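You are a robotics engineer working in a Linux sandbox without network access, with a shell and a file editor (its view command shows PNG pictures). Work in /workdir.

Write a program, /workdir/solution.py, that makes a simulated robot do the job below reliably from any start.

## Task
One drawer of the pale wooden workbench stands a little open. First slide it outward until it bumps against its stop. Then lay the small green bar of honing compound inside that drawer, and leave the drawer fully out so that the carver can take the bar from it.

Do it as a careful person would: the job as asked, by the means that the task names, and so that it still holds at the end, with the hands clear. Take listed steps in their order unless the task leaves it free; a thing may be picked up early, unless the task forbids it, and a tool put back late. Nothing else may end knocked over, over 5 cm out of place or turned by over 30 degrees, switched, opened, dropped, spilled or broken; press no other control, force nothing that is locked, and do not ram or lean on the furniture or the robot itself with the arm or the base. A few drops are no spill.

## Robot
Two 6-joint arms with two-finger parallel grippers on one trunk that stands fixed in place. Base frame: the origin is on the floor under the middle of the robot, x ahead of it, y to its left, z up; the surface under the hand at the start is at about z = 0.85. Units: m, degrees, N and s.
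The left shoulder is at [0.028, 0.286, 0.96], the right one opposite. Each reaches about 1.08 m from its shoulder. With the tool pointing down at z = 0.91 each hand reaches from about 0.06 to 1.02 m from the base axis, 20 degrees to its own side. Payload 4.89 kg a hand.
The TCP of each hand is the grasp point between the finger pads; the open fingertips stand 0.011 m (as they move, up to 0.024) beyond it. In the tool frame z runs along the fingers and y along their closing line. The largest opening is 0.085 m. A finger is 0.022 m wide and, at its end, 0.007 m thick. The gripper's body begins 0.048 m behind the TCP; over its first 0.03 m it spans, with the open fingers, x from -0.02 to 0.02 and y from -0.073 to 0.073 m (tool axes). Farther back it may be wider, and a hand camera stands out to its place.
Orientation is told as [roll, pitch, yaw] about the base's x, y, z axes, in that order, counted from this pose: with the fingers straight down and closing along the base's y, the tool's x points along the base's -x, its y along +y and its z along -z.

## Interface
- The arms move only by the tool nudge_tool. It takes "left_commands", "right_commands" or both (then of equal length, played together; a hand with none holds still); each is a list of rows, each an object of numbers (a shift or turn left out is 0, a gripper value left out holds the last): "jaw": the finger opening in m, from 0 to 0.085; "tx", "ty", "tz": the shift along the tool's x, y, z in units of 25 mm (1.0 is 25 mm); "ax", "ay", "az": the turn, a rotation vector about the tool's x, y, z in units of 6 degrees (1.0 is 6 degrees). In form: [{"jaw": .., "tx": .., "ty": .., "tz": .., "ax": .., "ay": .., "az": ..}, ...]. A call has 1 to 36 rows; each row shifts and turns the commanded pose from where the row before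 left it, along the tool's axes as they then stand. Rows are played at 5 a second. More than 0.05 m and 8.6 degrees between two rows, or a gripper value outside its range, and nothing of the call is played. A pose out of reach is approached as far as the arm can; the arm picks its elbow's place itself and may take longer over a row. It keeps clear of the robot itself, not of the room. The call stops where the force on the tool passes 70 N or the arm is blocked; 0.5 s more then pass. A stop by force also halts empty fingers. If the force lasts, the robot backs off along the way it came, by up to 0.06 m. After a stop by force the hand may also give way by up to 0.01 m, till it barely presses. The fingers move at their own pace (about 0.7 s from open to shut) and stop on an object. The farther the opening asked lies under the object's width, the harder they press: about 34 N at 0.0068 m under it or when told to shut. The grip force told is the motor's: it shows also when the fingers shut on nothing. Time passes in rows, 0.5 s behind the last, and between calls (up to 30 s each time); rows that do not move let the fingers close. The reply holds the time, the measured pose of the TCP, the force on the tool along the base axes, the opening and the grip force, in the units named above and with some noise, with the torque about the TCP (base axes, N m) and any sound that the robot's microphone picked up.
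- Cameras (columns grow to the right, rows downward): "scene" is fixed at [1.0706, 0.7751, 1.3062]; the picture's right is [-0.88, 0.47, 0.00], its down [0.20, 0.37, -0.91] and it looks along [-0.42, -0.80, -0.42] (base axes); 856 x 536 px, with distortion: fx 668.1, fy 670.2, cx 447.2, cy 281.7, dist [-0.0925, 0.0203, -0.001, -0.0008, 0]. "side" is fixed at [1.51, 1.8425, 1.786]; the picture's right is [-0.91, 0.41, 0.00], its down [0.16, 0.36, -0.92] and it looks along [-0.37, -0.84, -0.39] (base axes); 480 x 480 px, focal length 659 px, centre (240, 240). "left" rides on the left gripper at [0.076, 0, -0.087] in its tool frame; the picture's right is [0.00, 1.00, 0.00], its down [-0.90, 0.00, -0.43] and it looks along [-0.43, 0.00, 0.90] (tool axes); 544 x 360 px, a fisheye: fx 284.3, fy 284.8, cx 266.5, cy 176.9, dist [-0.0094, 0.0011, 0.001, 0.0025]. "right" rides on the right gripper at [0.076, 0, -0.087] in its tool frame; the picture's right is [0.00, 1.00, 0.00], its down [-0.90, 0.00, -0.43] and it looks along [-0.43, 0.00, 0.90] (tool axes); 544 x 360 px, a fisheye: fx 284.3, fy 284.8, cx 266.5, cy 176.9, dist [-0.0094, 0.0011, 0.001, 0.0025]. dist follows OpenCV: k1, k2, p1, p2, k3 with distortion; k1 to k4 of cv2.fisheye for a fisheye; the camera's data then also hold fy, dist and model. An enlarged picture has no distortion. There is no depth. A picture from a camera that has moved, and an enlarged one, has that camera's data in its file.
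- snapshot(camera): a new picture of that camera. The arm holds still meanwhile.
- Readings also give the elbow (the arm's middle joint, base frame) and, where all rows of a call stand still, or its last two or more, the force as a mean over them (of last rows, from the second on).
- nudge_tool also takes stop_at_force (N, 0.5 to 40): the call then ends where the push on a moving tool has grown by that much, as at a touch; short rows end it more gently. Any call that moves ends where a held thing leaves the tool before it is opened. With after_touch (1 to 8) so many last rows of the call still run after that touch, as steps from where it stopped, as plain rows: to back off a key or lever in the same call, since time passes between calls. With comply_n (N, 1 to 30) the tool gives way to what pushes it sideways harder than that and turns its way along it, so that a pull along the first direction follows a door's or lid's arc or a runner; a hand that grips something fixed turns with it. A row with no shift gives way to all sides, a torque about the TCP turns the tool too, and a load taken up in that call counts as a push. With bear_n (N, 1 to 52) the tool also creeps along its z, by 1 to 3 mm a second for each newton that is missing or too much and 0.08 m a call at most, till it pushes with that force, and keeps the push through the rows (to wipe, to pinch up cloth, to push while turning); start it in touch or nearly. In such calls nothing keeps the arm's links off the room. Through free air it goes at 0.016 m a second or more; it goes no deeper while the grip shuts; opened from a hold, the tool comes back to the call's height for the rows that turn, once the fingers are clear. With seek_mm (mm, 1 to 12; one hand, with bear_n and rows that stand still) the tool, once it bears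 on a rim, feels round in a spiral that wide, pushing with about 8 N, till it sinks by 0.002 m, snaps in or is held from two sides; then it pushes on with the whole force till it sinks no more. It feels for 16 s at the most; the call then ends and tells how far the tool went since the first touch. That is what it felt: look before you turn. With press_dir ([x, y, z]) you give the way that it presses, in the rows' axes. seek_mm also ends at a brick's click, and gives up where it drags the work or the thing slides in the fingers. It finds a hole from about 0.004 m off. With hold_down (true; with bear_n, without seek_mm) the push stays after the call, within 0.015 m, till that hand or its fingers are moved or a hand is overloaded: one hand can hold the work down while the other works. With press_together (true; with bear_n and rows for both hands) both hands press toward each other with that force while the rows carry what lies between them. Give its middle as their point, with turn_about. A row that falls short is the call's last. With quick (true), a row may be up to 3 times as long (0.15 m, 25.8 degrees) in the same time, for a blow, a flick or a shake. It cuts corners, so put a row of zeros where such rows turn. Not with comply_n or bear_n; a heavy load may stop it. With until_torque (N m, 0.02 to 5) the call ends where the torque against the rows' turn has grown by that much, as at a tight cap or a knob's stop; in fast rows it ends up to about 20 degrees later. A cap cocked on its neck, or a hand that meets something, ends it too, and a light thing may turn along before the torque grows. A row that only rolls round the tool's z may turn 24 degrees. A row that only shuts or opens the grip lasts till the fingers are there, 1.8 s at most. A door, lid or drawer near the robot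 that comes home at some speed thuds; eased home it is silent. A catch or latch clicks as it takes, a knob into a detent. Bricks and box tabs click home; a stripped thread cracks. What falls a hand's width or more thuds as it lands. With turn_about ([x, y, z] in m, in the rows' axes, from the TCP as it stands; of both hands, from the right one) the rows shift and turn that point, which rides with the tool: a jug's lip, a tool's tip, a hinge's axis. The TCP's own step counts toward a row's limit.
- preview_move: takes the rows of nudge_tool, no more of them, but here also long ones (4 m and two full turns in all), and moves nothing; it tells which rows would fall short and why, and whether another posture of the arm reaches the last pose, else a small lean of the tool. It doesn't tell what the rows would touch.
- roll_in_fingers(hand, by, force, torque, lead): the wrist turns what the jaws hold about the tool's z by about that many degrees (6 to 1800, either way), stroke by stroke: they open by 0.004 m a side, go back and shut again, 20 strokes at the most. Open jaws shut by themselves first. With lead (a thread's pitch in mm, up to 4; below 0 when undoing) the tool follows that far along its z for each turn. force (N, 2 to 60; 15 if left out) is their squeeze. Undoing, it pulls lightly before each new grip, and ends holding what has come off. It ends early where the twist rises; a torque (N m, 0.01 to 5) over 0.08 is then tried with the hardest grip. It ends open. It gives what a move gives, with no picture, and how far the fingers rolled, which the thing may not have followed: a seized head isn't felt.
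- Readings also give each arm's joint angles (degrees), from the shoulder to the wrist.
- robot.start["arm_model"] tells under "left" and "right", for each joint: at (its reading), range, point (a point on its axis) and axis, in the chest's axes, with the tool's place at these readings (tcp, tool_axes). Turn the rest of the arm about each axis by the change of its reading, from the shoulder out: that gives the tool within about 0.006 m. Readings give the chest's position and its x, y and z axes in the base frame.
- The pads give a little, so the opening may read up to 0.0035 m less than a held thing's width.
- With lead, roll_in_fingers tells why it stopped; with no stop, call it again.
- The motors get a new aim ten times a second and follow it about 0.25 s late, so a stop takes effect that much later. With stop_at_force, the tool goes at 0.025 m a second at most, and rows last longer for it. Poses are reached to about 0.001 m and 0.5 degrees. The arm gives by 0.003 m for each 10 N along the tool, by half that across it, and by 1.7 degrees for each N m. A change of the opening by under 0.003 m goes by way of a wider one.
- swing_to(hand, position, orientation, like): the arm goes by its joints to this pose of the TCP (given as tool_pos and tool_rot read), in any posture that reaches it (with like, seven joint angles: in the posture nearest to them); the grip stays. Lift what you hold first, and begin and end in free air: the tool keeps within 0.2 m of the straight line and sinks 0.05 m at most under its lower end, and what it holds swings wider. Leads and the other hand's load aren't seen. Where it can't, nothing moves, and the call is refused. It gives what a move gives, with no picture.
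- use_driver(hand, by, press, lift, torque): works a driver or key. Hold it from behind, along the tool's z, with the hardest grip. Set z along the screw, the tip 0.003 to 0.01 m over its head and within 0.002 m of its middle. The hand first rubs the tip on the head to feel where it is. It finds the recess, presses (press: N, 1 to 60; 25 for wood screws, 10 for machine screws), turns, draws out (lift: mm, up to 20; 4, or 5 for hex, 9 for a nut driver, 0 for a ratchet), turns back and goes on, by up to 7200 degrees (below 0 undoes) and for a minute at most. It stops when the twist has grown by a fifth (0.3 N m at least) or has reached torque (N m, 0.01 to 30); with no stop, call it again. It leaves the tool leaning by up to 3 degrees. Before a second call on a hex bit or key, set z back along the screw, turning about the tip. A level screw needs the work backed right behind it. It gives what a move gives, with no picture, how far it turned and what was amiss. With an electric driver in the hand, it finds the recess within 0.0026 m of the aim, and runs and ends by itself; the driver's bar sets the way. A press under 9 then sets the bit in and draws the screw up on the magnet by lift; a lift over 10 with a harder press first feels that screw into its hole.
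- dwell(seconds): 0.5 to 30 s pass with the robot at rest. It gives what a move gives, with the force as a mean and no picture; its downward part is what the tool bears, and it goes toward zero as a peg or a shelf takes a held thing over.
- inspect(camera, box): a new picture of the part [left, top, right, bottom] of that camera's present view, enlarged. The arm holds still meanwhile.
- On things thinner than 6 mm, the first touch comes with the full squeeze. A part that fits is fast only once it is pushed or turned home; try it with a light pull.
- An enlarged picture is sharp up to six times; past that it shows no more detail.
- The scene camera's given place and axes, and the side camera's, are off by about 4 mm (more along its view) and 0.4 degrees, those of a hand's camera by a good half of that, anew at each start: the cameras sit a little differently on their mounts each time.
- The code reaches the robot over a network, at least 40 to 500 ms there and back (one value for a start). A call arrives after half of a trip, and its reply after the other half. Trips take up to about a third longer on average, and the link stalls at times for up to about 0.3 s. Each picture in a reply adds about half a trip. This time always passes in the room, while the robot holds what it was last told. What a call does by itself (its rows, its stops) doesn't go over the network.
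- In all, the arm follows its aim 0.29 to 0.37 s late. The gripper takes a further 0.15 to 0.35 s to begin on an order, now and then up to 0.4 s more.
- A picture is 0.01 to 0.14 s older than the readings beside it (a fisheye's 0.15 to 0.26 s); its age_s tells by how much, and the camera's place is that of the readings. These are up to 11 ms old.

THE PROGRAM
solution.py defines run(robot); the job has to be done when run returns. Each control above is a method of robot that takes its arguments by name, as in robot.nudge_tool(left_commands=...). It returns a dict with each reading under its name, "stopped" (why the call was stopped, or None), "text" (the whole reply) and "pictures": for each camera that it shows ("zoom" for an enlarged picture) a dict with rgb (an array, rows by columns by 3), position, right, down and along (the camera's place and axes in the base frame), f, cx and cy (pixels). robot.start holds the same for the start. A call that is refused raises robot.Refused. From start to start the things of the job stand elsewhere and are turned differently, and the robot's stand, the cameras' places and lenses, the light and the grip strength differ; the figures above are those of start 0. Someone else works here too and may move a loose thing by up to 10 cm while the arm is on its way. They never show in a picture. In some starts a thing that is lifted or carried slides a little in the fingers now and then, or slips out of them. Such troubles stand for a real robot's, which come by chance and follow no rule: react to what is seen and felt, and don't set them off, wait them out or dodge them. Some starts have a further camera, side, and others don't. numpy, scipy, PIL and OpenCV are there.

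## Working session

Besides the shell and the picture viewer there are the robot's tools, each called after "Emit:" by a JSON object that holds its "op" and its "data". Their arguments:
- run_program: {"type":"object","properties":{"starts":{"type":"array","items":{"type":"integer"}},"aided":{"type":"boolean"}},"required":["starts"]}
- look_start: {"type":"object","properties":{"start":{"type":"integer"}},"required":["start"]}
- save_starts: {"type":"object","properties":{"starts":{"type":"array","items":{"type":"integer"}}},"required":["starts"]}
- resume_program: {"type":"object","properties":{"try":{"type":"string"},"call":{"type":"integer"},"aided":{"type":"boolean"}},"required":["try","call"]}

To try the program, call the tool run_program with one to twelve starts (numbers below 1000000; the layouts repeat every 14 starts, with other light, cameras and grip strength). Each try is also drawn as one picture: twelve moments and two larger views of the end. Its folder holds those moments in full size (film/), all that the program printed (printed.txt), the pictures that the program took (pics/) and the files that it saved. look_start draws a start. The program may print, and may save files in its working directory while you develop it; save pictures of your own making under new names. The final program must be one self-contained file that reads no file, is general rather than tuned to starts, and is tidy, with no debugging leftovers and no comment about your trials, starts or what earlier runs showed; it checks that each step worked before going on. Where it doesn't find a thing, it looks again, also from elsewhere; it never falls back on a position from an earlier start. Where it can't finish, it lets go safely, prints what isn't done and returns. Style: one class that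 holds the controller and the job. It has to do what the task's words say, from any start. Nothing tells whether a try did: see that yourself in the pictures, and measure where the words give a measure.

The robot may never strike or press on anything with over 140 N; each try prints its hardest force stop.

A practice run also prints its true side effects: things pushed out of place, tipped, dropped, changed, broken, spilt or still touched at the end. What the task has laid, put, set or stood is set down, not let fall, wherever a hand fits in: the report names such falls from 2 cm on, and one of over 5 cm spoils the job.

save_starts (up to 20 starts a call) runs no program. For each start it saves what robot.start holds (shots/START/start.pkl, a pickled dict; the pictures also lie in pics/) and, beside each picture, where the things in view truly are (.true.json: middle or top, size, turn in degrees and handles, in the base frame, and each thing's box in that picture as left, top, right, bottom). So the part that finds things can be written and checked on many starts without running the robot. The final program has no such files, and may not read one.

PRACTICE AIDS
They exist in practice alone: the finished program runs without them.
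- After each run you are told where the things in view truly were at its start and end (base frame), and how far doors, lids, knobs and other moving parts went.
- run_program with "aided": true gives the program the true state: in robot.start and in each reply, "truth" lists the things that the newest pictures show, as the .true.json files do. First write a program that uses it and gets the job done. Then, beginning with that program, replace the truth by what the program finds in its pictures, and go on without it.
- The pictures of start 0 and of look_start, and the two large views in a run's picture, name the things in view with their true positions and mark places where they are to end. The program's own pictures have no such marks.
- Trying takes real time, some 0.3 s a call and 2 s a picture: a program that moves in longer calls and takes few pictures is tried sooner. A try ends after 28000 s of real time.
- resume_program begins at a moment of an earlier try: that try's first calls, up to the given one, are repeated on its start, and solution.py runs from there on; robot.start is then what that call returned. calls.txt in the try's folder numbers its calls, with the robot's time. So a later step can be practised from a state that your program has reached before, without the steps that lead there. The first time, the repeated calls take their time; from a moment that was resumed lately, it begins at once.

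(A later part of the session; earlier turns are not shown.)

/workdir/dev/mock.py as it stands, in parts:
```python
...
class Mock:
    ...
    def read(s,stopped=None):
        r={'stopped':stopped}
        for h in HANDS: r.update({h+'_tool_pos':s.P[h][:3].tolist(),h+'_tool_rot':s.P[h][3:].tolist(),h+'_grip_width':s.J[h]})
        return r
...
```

Emit:
{"op": "run_program", "data": {"starts": [260,261,262,263,264,265,266,267,268,269,270,271]}}

```text
start 260: the program ran to its end; ended at 122 s after 52 calls; force stops 0; side effects: none; picture: runs/024_start260/film.png
truly, at the start (base frame, m): right side bench drawer middle [0.677, -0.188, 0.711], slid to 0.12 (shut 0.0, open 0.385); honing compound bar middle [0.839, -0.383, 0.861], turned -55.0 degrees; right side bench drawer inside top [0.677, -0.242, 0.691], turned 180.0 degrees
truly, at the end (base frame, m): right side bench drawer middle [0.678, 0.077, 0.711], slid to 0.385 (shut 0.0, open 0.385); honing compound bar middle [0.521, 0.088, 0.702], turned 0.0 degrees; right side bench drawer inside top [0.678, 0.023, 0.691], turned 180.0 degrees
truly, parts that move: right side bench drawer slides from 0 (shut) to 385 (open) mm: 120 at the start, 120 to 385 on the way, 385 at the end
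The drawer came up against its stop, 0.324 m out from the bench.
Done: the drawer is fully out and the bar lies in it.

start 261: the program ran to its end; ended at 127 s after 49 calls; force stops 0; side effects: none; picture: runs/024_start261/film.png
truly, at the start (base frame, m): right side bench drawer middle [0.677, -0.188, 0.711], slid to 0.12 (shut 0.0, open 0.385); honing compound bar middle [0.931, -0.172, 0.861], turned 155.0 degrees; right side bench drawer inside top [0.677, -0.242, 0.691], turned 180.0 degrees
truly, at the end (base frame, m): right side bench drawer middle [0.678, 0.077, 0.711], slid to 0.385 (shut 0.0, open 0.385); honing compound bar middle [0.502, 0.09, 0.702], turned 180.0 degrees; right side bench drawer inside top [0.678, 0.023, 0.691], turned 180.0 degrees
truly, parts that move: right side bench drawer slides from 0 (shut) to 385 (open) mm: 120 at the start, 120 to 385 on the way, 385 at the end
The drawer came up against its stop, 0.327 m out from the bench.
Done: the drawer is fully out and the bar lies in it.

start 262: the program ran to its end; ended at 127 s after 48 calls; force stops 0; side effects: none; picture: runs/024_start262/film.png
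truly, at the start (base frame, m): right side bench drawer middle [0.677, -0.238, 0.711], slid to 0.12 (shut 0.0, open 0.385); honing compound bar middle [0.937, -0.328, 0.861], turned -96.0 degrees; right side bench drawer inside top [0.677, -0.292, 0.691], turned 180.0 degrees; tape measure middle [0.677, -0.292, 0.724], turned 180.0 degrees
truly, at the end (base frame, m): right side bench drawer middle [0.678, 0.027, 0.711], slid to 0.385 (shut 0.0, open 0.385); honing compound bar middle [0.501, 0.038, 0.702], turned -180.0 degrees; right side bench drawer inside top [0.677, -0.027, 0.691], turned 180.0 degrees
truly, parts that move: right side bench drawer slides from 0 (shut) to 385 (open) mm: 120 at the start, 120 to 385 on the way, 385 at the end
The drawer came up against its stop, 0.328 m out from the bench.
Done: the drawer is fully out and the bar lies in it.

start 263: the program ran to its end; ended at 137 s after 53 calls; force stops 0; side effects: none; picture: runs/024_start263/film.png
truly, at the start (base frame, m): right side bench drawer middle [0.727, -0.188, 0.711], slid to 0.12 (shut 0.0, open 0.385); honing compound bar middle [1.032, -0.387, 0.861], turned -38.0 degrees; right side bench drawer inside top [0.727, -0.242, 0.691], turned 180.0 degrees
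truly, at the end (base frame, m): right side bench drawer middle [0.728, 0.077, 0.711], slid to 0.385 (shut 0.0, open 0.385); honing compound bar middle [0.548, 0.089, 0.702], turned -46.0 degrees; right side bench drawer inside top [0.728, 0.023, 0.691], turned 180.0 degrees
truly, parts that move: right side bench drawer slides from 0 (shut) to 385 (open) mm: 120 at the start, 120 to 385 on the way, 385 at the end
The drawer came up against its stop, 0.331 m out from the bench.
Done: the drawer is fully out and the bar lies in it.

start 264: the program ran to its end; ended at 127 s after 49 calls; force stops 0; side effects: none; picture: runs/024_start264/film.png
truly, at the start (base frame, m): right side bench drawer middle [0.727, -0.238, 0.711], slid to 0.12 (shut 0.0, open 0.385); honing compound bar middle [0.966, -0.374, 0.861], turned -70.0 degrees; right side bench drawer inside top [0.727, -0.292, 0.691], turned 180.0 degrees; tape measure middle [0.727, -0.292, 0.724], turned 180.0 degrees; hand brush middle [0.85, -0.58, 0.889], turned -2.0 degrees
truly, at the end (base frame, m): right side bench drawer middle [0.728, 0.027, 0.711], slid to 0.385 (shut 0.0, open 0.385); honing compound bar middle [0.572, 0.033, 0.702], turned 0.0 degrees; right side bench drawer inside top [0.727, -0.027, 0.691], turned 180.0 degrees
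truly, parts that move: right side bench drawer slides from 0 (shut) to 385 (open) mm: 120 at the start, 120 to 385 on the way, 385 at the end
The drawer came up against its stop, 0.330 m out from the bench.
Done: the drawer is fully out and the bar lies in it.

start 265: the program ran to its end; ended at 161 s after 73 calls; force stops 0; side effects: none; picture: runs/024_start265/film.png
truly, at the start (base frame, m): right side bench drawer middle [0.778, -0.187, 0.711], slid to 0.12 (shut 0.0, open 0.385); honing compound bar middle [1.069, -0.135, 0.861], turned -154.0 degrees; right side bench drawer inside top [0.778, -0.242, 0.691], turned -180.0 degrees; tape measure middle [0.778, -0.242, 0.724], turned -180.0 degrees
truly, at the end (base frame, m): right side bench drawer middle [0.778, 0.078, 0.711], slid to 0.385 (shut 0.0, open 0.385); honing compound bar middle [0.598, 0.086, 0.702], turned -180.0 degrees; right side bench drawer inside top [0.778, 0.023, 0.691], turned -180.0 degrees
truly, parts that move: right side bench drawer slides from 0 (shut) to 385 (open) mm: 120 at the start, 120 to 385 on the way, 385 at the end
The drawer came up against its stop, 0.331 m out from the bench.
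Done: the drawer is fully out and the bar lies in it.

start 266: the program ran to its end; ended at 147 s after 49 calls; force stops 0; side effects: none; picture: runs/024_start266/film.png
truly, at the start (base frame, m): right side bench drawer middle [0.727, -0.188, 0.711], slid to 0.12 (shut 0.0, open 0.385); honing compound bar middle [0.903, -0.231, 0.861], turned -173.0 degrees; right side bench drawer inside top [0.727, -0.242, 0.691], turned 180.0 degrees; tape measure middle [0.727, -0.242, 0.724], turned 180.0 degrees
truly, at the end (base frame, m): right side bench drawer middle [0.728, 0.077, 0.711], slid to 0.385 (shut 0.0, open 0.385); honing compound bar middle [0.52, 0.092, 0.702], turned -180.0 degrees; right side bench drawer inside top [0.728, 0.023, 0.691], turned 180.0 degrees
truly, parts that move: right side bench drawer slides from 0 (shut) to 385 (open) mm: 120 at the start, 120 to 385 on the way, 385 at the end
The drawer came up against its stop, 0.322 m out from the bench.
Done: the drawer is fully out and the bar lies in it.

start 267: the program ran to its end; ended at 138 s after 49 calls; force stops 0; side effects: none; picture: runs/024_start267/film.png
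truly, at the start (base frame, m): right side bench drawer middle [0.677, -0.238, 0.711], slid to 0.12 (shut 0.0, open 0.385); honing compound bar middle [0.962, -0.401, 0.861], turned 94.0 degrees; right side bench drawer inside top [0.677, -0.292, 0.691], turned 180.0 degrees; tape measure middle [0.677, -0.292, 0.724], turned 180.0 degrees; hand brush middle [0.8, -0.58, 0.889], turned -2.0 degrees
truly, at the end (base frame, m): right side bench drawer middle [0.678, 0.027, 0.711], slid to 0.385 (shut 0.0, open 0.385); honing compound bar middle [0.501, 0.035, 0.702], turned -180.0 degrees; right side bench drawer inside top [0.677, -0.027, 0.691], turned 180.0 degrees
truly, parts that move: right side bench drawer slides from 0 (shut) to 385 (open) mm: 120 at the start, 120 to 385 on the way, 385 at the end
The drawer came up against its stop, 0.329 m out from the bench.
Done: the drawer is fully out and the bar lies in it.

start 268: the program ran to its end; ended at 137 s after 51 calls; force stops 0; side effects: none; picture: runs/024_start268/film.png
truly, at the start (base frame, m): right side bench drawer middle [0.777, -0.188, 0.711], slid to 0.12 (shut 0.0, open 0.385); honing compound bar middle [1.019, -0.39, 0.861], turned -166.0 degrees; right side bench drawer inside top [0.777, -0.242, 0.691], turned 180.0 degrees; tape measure middle [0.777, -0.242, 0.724], turned 180.0 degrees
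truly, at the end (base frame, m): right side bench drawer middle [0.778, 0.077, 0.711], slid to 0.385 (shut 0.0, open 0.385); honing compound bar middle [0.616, 0.092, 0.702], turned 180.0 degrees; right side bench drawer inside top [0.778, 0.023, 0.691], turned 180.0 degrees
truly, parts that move: right side bench drawer slides from 0 (shut) to 385 (open) mm: 120 at the start, 120 to 385 on the way, 385 at the end
The drawer came up against its stop, 0.325 m out from the bench.
Done: the drawer is fully out and the bar lies in it.

start 269: the program ran to its end; ended at 108 s after 46 calls; force stops 0; side effects: none; picture: runs/024_start269/film.png
truly, at the start (base frame, m): right side bench drawer middle [0.647, 0.382, 0.711], slid to 0.12 (shut 0.0, open 0.385); honing compound bar middle [0.897, 0.345, 0.861], turned 132.0 degrees; right side bench drawer inside top [0.686, 0.343, 0.691], turned -135.0 degrees
truly, at the end (base frame, m): right side bench drawer middle [0.539, 0.49, 0.711], slid to 0.2726 (shut 0.0, open 0.385); honing compound bar middle [0.604, 0.623, 0.702], turned 91.0 degrees; right side bench drawer inside top [0.578, 0.451, 0.691], turned -135.0 degrees; tape measure middle [0.577, 0.451, 0.724], turned -135.0 degrees
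truly, parts that move: right side bench drawer slides from 0 (shut) to 385 (open) mm: 120 at the start, 120 to 272.8 on the way, 272.6 at the end
The drawer came up against the robot's trunk, 0.218 m out from the bench.
Not done: the robot's trunk keeps the drawer from its stop.

start 270: the program ran to its end; ended at 128 s after 49 calls; force stops 0; side effects: none; picture: runs/024_start270/film.png
truly, at the start (base frame, m): right side bench drawer middle [0.777, -0.188, 0.711], slid to 0.12 (shut 0.0, open 0.385); honing compound bar middle [0.921, -0.173, 0.861], turned 20.0 degrees; tape measure middle [0.777, -0.242, 0.724], turned 180.0 degrees; hand brush middle [0.9, -0.53, 0.889], turned -2.0 degrees
truly, at the end (base frame, m): right side bench drawer middle [0.778, 0.077, 0.711], slid to 0.385 (shut 0.0, open 0.385); honing compound bar middle [0.599, 0.089, 0.702], turned 0.0 degrees; right side bench drawer inside top [0.778, 0.023, 0.691], turned 180.0 degrees
truly, parts that move: right side bench drawer slides from 0 (shut) to 385 (open) mm: 120 at the start, 120 to 385 on the way, 385 at the end
The drawer came up against its stop, 0.325 m out from the bench.
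Done: the drawer is fully out and the bar lies in it.

start 271: the program ran to its end; ended at 124 s after 50 calls; force stops 0; side effects: none; picture: runs/024_start271/film.png
truly, at the start (base frame, m): right side bench drawer middle [0.677, -0.188, 0.711], slid to 0.12 (shut 0.0, open 0.385); honing compound bar middle [0.911, -0.343, 0.861], turned 109.0 degrees; right side bench drawer inside top [0.677, -0.242, 0.691], turned 180.0 degrees
truly, at the end (base frame, m): right side bench drawer middle [0.678, 0.077, 0.711], slid to 0.385 (shut 0.0, open 0.385); honing compound bar middle [0.504, 0.087, 0.702], turned 180.0 degrees; right side bench drawer inside top [0.678, 0.023, 0.691], turned 180.0 degrees
truly, parts that move: right side bench drawer slides from 0 (shut) to 385 (open) mm: 120 at the start, 120 to 385 on the way, 385 at the end
The drawer came up against its stop, 0.330 m out from the bench.
Done: the drawer is fully out and the bar lies in it.
```

Emit:
{"op": "run_program", "data": {"starts": [272,273,274,275,276,277,278,279]}}

```text
start 272: the program ran to its end; ended at 147 s after 53 calls; force stops 0; side effects: none; picture: runs/025_start272/film.png
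truly, at the start (base frame, m): right side bench drawer middle [0.777, -0.188, 0.711], slid to 0.12 (shut 0.0, open 0.385); honing compound bar middle [0.957, -0.269, 0.861], turned -49.0 degrees
truly, at the end (base frame, m): right side bench drawer middle [0.778, 0.077, 0.711], slid to 0.385 (shut 0.0, open 0.385); honing compound bar middle [0.62, 0.087, 0.702], turned 0.0 degrees; right side bench drawer inside top [0.778, 0.023, 0.691], turned 180.0 degrees
truly, parts that move: right side bench drawer slides from 0 (shut) to 385 (open) mm: 120 at the start, 120 to 385 on the way, 385 at the end
The drawer came up against its stop, 0.329 m out from the bench.
Done: the drawer is fully out and the bar lies in it.

start 273: the program ran to its end; ended at 174 s after 71 calls; force stops 0; side effects: none; picture: runs/025_start273/film.png
truly, at the start (base frame, m): right side bench drawer middle [0.727, -0.138, 0.711], slid to 0.12 (shut 0.0, open 0.385); honing compound bar middle [1.032, -0.167, 0.861], turned -13.0 degrees; tape measure middle [0.727, -0.192, 0.724], turned 180.0 degrees
truly, at the end (base frame, m): right side bench drawer middle [0.728, 0.127, 0.711], slid to 0.385 (shut 0.0, open 0.385); honing compound bar middle [0.575, 0.149, 0.702], turned 1.0 degrees; right side bench drawer inside top [0.728, 0.073, 0.691], turned 180.0 degrees
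truly, parts that move: right side bench drawer slides from 0 (shut) to 385 (open) mm: 120 at the start, 120 to 385 on the way, 385 at the end
The drawer came up against its stop, 0.319 m out from the bench.
Done: the drawer is fully out and the bar lies in it.

start 274: the program ran to its end; ended at 125 s after 49 calls; force stops 0; side effects: none; picture: runs/025_start274/film.png
truly, at the start (base frame, m): right side bench drawer middle [0.677, -0.188, 0.711], slid to 0.12 (shut 0.0, open 0.385); honing compound bar middle [0.839, -0.383, 0.861], turned -55.0 degrees; right side bench drawer inside top [0.677, -0.242, 0.691], turned 180.0 degrees; tape measure middle [0.677, -0.242, 0.724], turned 180.0 degrees
truly, at the end (base frame, m): right side bench drawer middle [0.678, 0.077, 0.711], slid to 0.385 (shut 0.0, open 0.385); honing compound bar middle [0.499, 0.087, 0.702], turned 0.0 degrees; right side bench drawer inside top [0.678, 0.023, 0.691], turned 180.0 degrees
truly, parts that move: right side bench drawer slides from 0 (shut) to 385 (open) mm: 120 at the start, 120 to 385 on the way, 385 at the end
The drawer came up against its stop, 0.331 m out from the bench.
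Done: the drawer is fully out and the bar lies in it.

start 275: the program ran to its end; ended at 122 s after 49 calls; force stops 0; side effects: none; picture: runs/025_start275/film.png
truly, at the start (base frame, m): right side bench drawer middle [0.677, -0.188, 0.711], slid to 0.12 (shut 0.0, open 0.385); honing compound bar middle [0.931, -0.172, 0.861], turned 155.0 degrees; hand brush middle [0.8, -0.53, 0.889], turned -2.0 degrees
truly, at the end (base frame, m): right side bench drawer middle [0.678, 0.077, 0.711], slid to 0.385 (shut 0.0, open 0.385); honing compound bar middle [0.518, 0.09, 0.702], turned -179.0 degrees; right side bench drawer inside top [0.678, 0.023, 0.691], turned 180.0 degrees
truly, parts that move: right side bench drawer slides from 0 (shut) to 385 (open) mm: 120 at the start, 120 to 385 on the way, 385 at the end
The drawer came up against its stop, 0.326 m out from the bench.
Done: the drawer is fully out and the bar lies in it.

start 276: the program ran to its end; ended at 129 s after 50 calls; force stops 0; side effects: none; picture: runs/025_start276/film.png
truly, at the start (base frame, m): right side bench drawer middle [0.677, -0.238, 0.711], slid to 0.12 (shut 0.0, open 0.385); honing compound bar middle [0.937, -0.328, 0.861], turned -96.0 degrees; right side bench drawer inside top [0.677, -0.292, 0.691], turned 180.0 degrees
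truly, at the end (base frame, m): right side bench drawer middle [0.678, 0.027, 0.711], slid to 0.385 (shut 0.0, open 0.385); honing compound bar middle [0.5, 0.035, 0.702], turned 179.0 degrees; right side bench drawer inside top [0.677, -0.027, 0.691], turned 180.0 degrees
truly, parts that move: right side bench drawer slides from 0 (shut) to 385 (open) mm: 120 at the start, 120 to 385 on the way, 385 at the end
The drawer came up against its stop, 0.333 m out from the bench.
Done: the drawer is fully out and the bar lies in it.

start 277: the program ran to its end; ended at 133 s after 53 calls; force stops 0; side effects: none; picture: runs/025_start277/film.png
truly, at the start (base frame, m): right side bench drawer middle [0.727, -0.188, 0.711], slid to 0.12 (shut 0.0, open 0.385); honing compound bar middle [1.032, -0.387, 0.861], turned -38.0 degrees; right side bench drawer inside top [0.727, -0.242, 0.691], turned 180.0 degrees
truly, at the end (base frame, m): right side bench drawer middle [0.728, 0.077, 0.711], slid to 0.385 (shut 0.0, open 0.385); honing compound bar middle [0.55, 0.064, 0.702], turned -45.0 degrees; right side bench drawer inside top [0.728, 0.023, 0.691], turned 180.0 degrees
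truly, parts that move: right side bench drawer slides from 0 (shut) to 385 (open) mm: 120 at the start, 120 to 385 on the way, 385 at the end
The drawer came up against its stop, 0.330 m out from the bench.
Done: the drawer is fully out and the bar lies in it.

start 278: the program ran to its end; ended at 132 s after 51 calls; force stops 0; side effects: none; picture: runs/025_start278/film.png
truly, at the start (base frame, m): right side bench drawer middle [0.727, -0.238, 0.711], slid to 0.12 (shut 0.0, open 0.385); honing compound bar middle [0.966, -0.374, 0.861], turned -70.0 degrees; right side bench drawer inside top [0.727, -0.292, 0.691], turned 180.0 degrees; tape measure middle [0.727, -0.292, 0.724], turned 180.0 degrees
truly, at the end (base frame, m): right side bench drawer middle [0.728, 0.027, 0.711], slid to 0.385 (shut 0.0, open 0.385); honing compound bar middle [0.572, 0.039, 0.702], turned 0.0 degrees; right side bench drawer inside top [0.727, -0.027, 0.691], turned 180.0 degrees
truly, parts that move: right side bench drawer slides from 0 (shut) to 385 (open) mm: 120 at the start, 120 to 385 on the way, 385 at the end
The drawer came up against its stop, 0.326 m out from the bench.
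Done: the drawer is fully out and the bar lies in it.

start 279: the program ran to its end; ended at 160 s after 72 calls; force stops 0; side effects: none; picture: runs/025_start279/film.png
truly, at the start (base frame, m): right side bench drawer middle [0.778, -0.187, 0.711], slid to 0.12 (shut 0.0, open 0.385); honing compound bar middle [1.069, -0.135, 0.861], turned -154.0 degrees; tape measure middle [0.778, -0.242, 0.724], turned -180.0 degrees
truly, at the end (base frame, m): right side bench drawer middle [0.778, 0.078, 0.711], slid to 0.385 (shut 0.0, open 0.385); honing compound bar middle [0.6, 0.087, 0.702], turned 180.0 degrees; right side bench drawer inside top [0.778, 0.023, 0.691], turned -180.0 degrees
truly, parts that move: right side bench drawer slides from 0 (shut) to 385 (open) mm: 120 at the start, 120 to 385 on the way, 385 at the end
The drawer came up against its stop, 0.329 m out from the bench.
Done: the drawer is fully out and the bar lies in it.
```

View /workdir/runs/025_start279/film.png

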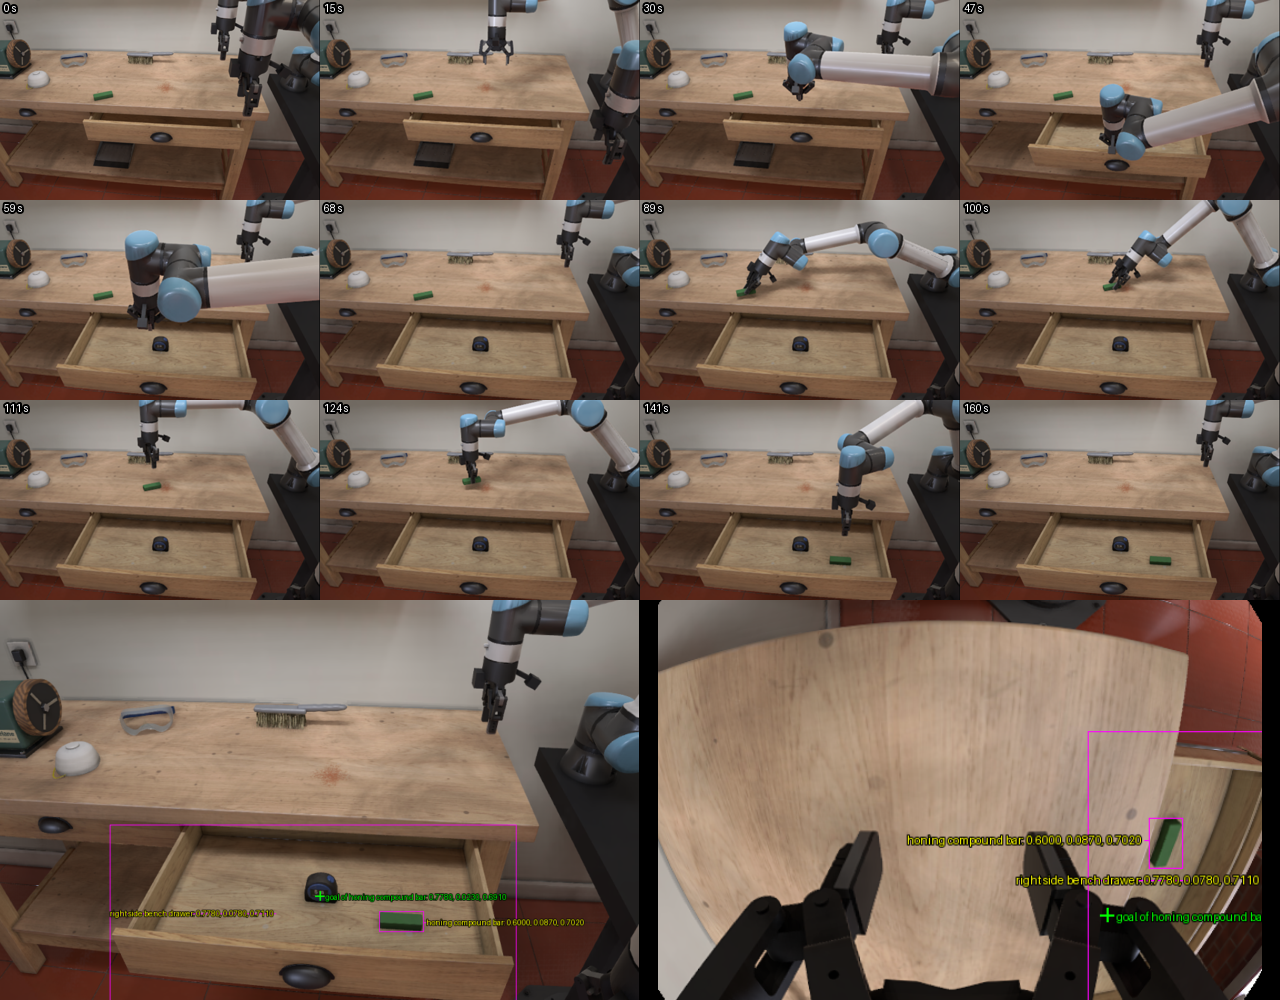

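```bash
cd /workdir; md5sum solution.py dev/core.py runs/025_start279/solution.py runs/021_start224/solution.py; cat runs/02[1-5]_*/printed.txt | grep -E "Done|Not done|Trouble" | sort | uniq -c; python - <<'EOF'
import ast,re
src=open('solution.py').read(); t=ast.parse(src)
print([n.name for n in t.body if isinstance(n,(ast.ClassDef,ast.FunctionDef))])
names=[n.name for c in t.body if isinstance(c,ast.ClassDef) for n in c.body if isinstance(n,ast.FunctionDef)]
print('unused methods',[n for n in names if len(re.findall(r'\b'+n+r'\b',src))<2 and n!='__init__'])
print('unused consts',[n for n in re.findall(r'^([A-Z_]+) =',src,re.M) if len(re.findall(r'\b'+n+r'\b',src))<2])
EOF
```

```text
55a36929c061efbdf778b84ce6c50a0a  solution.py
55a36929c061efbdf778b84ce6c50a0a  dev/core.py
55a36929c061efbdf778b84ce6c50a0a  runs/025_start279/solution.py
55a36929c061efbdf778b84ce6c50a0a  runs/021_start224/solution.py
     52 Done: the drawer is fully out and the bar lies in it.
      4 Not done: the robot's trunk keeps the drawer from its stop.
['DrawerJob', 'run']
unused methods []
unused consts []
```

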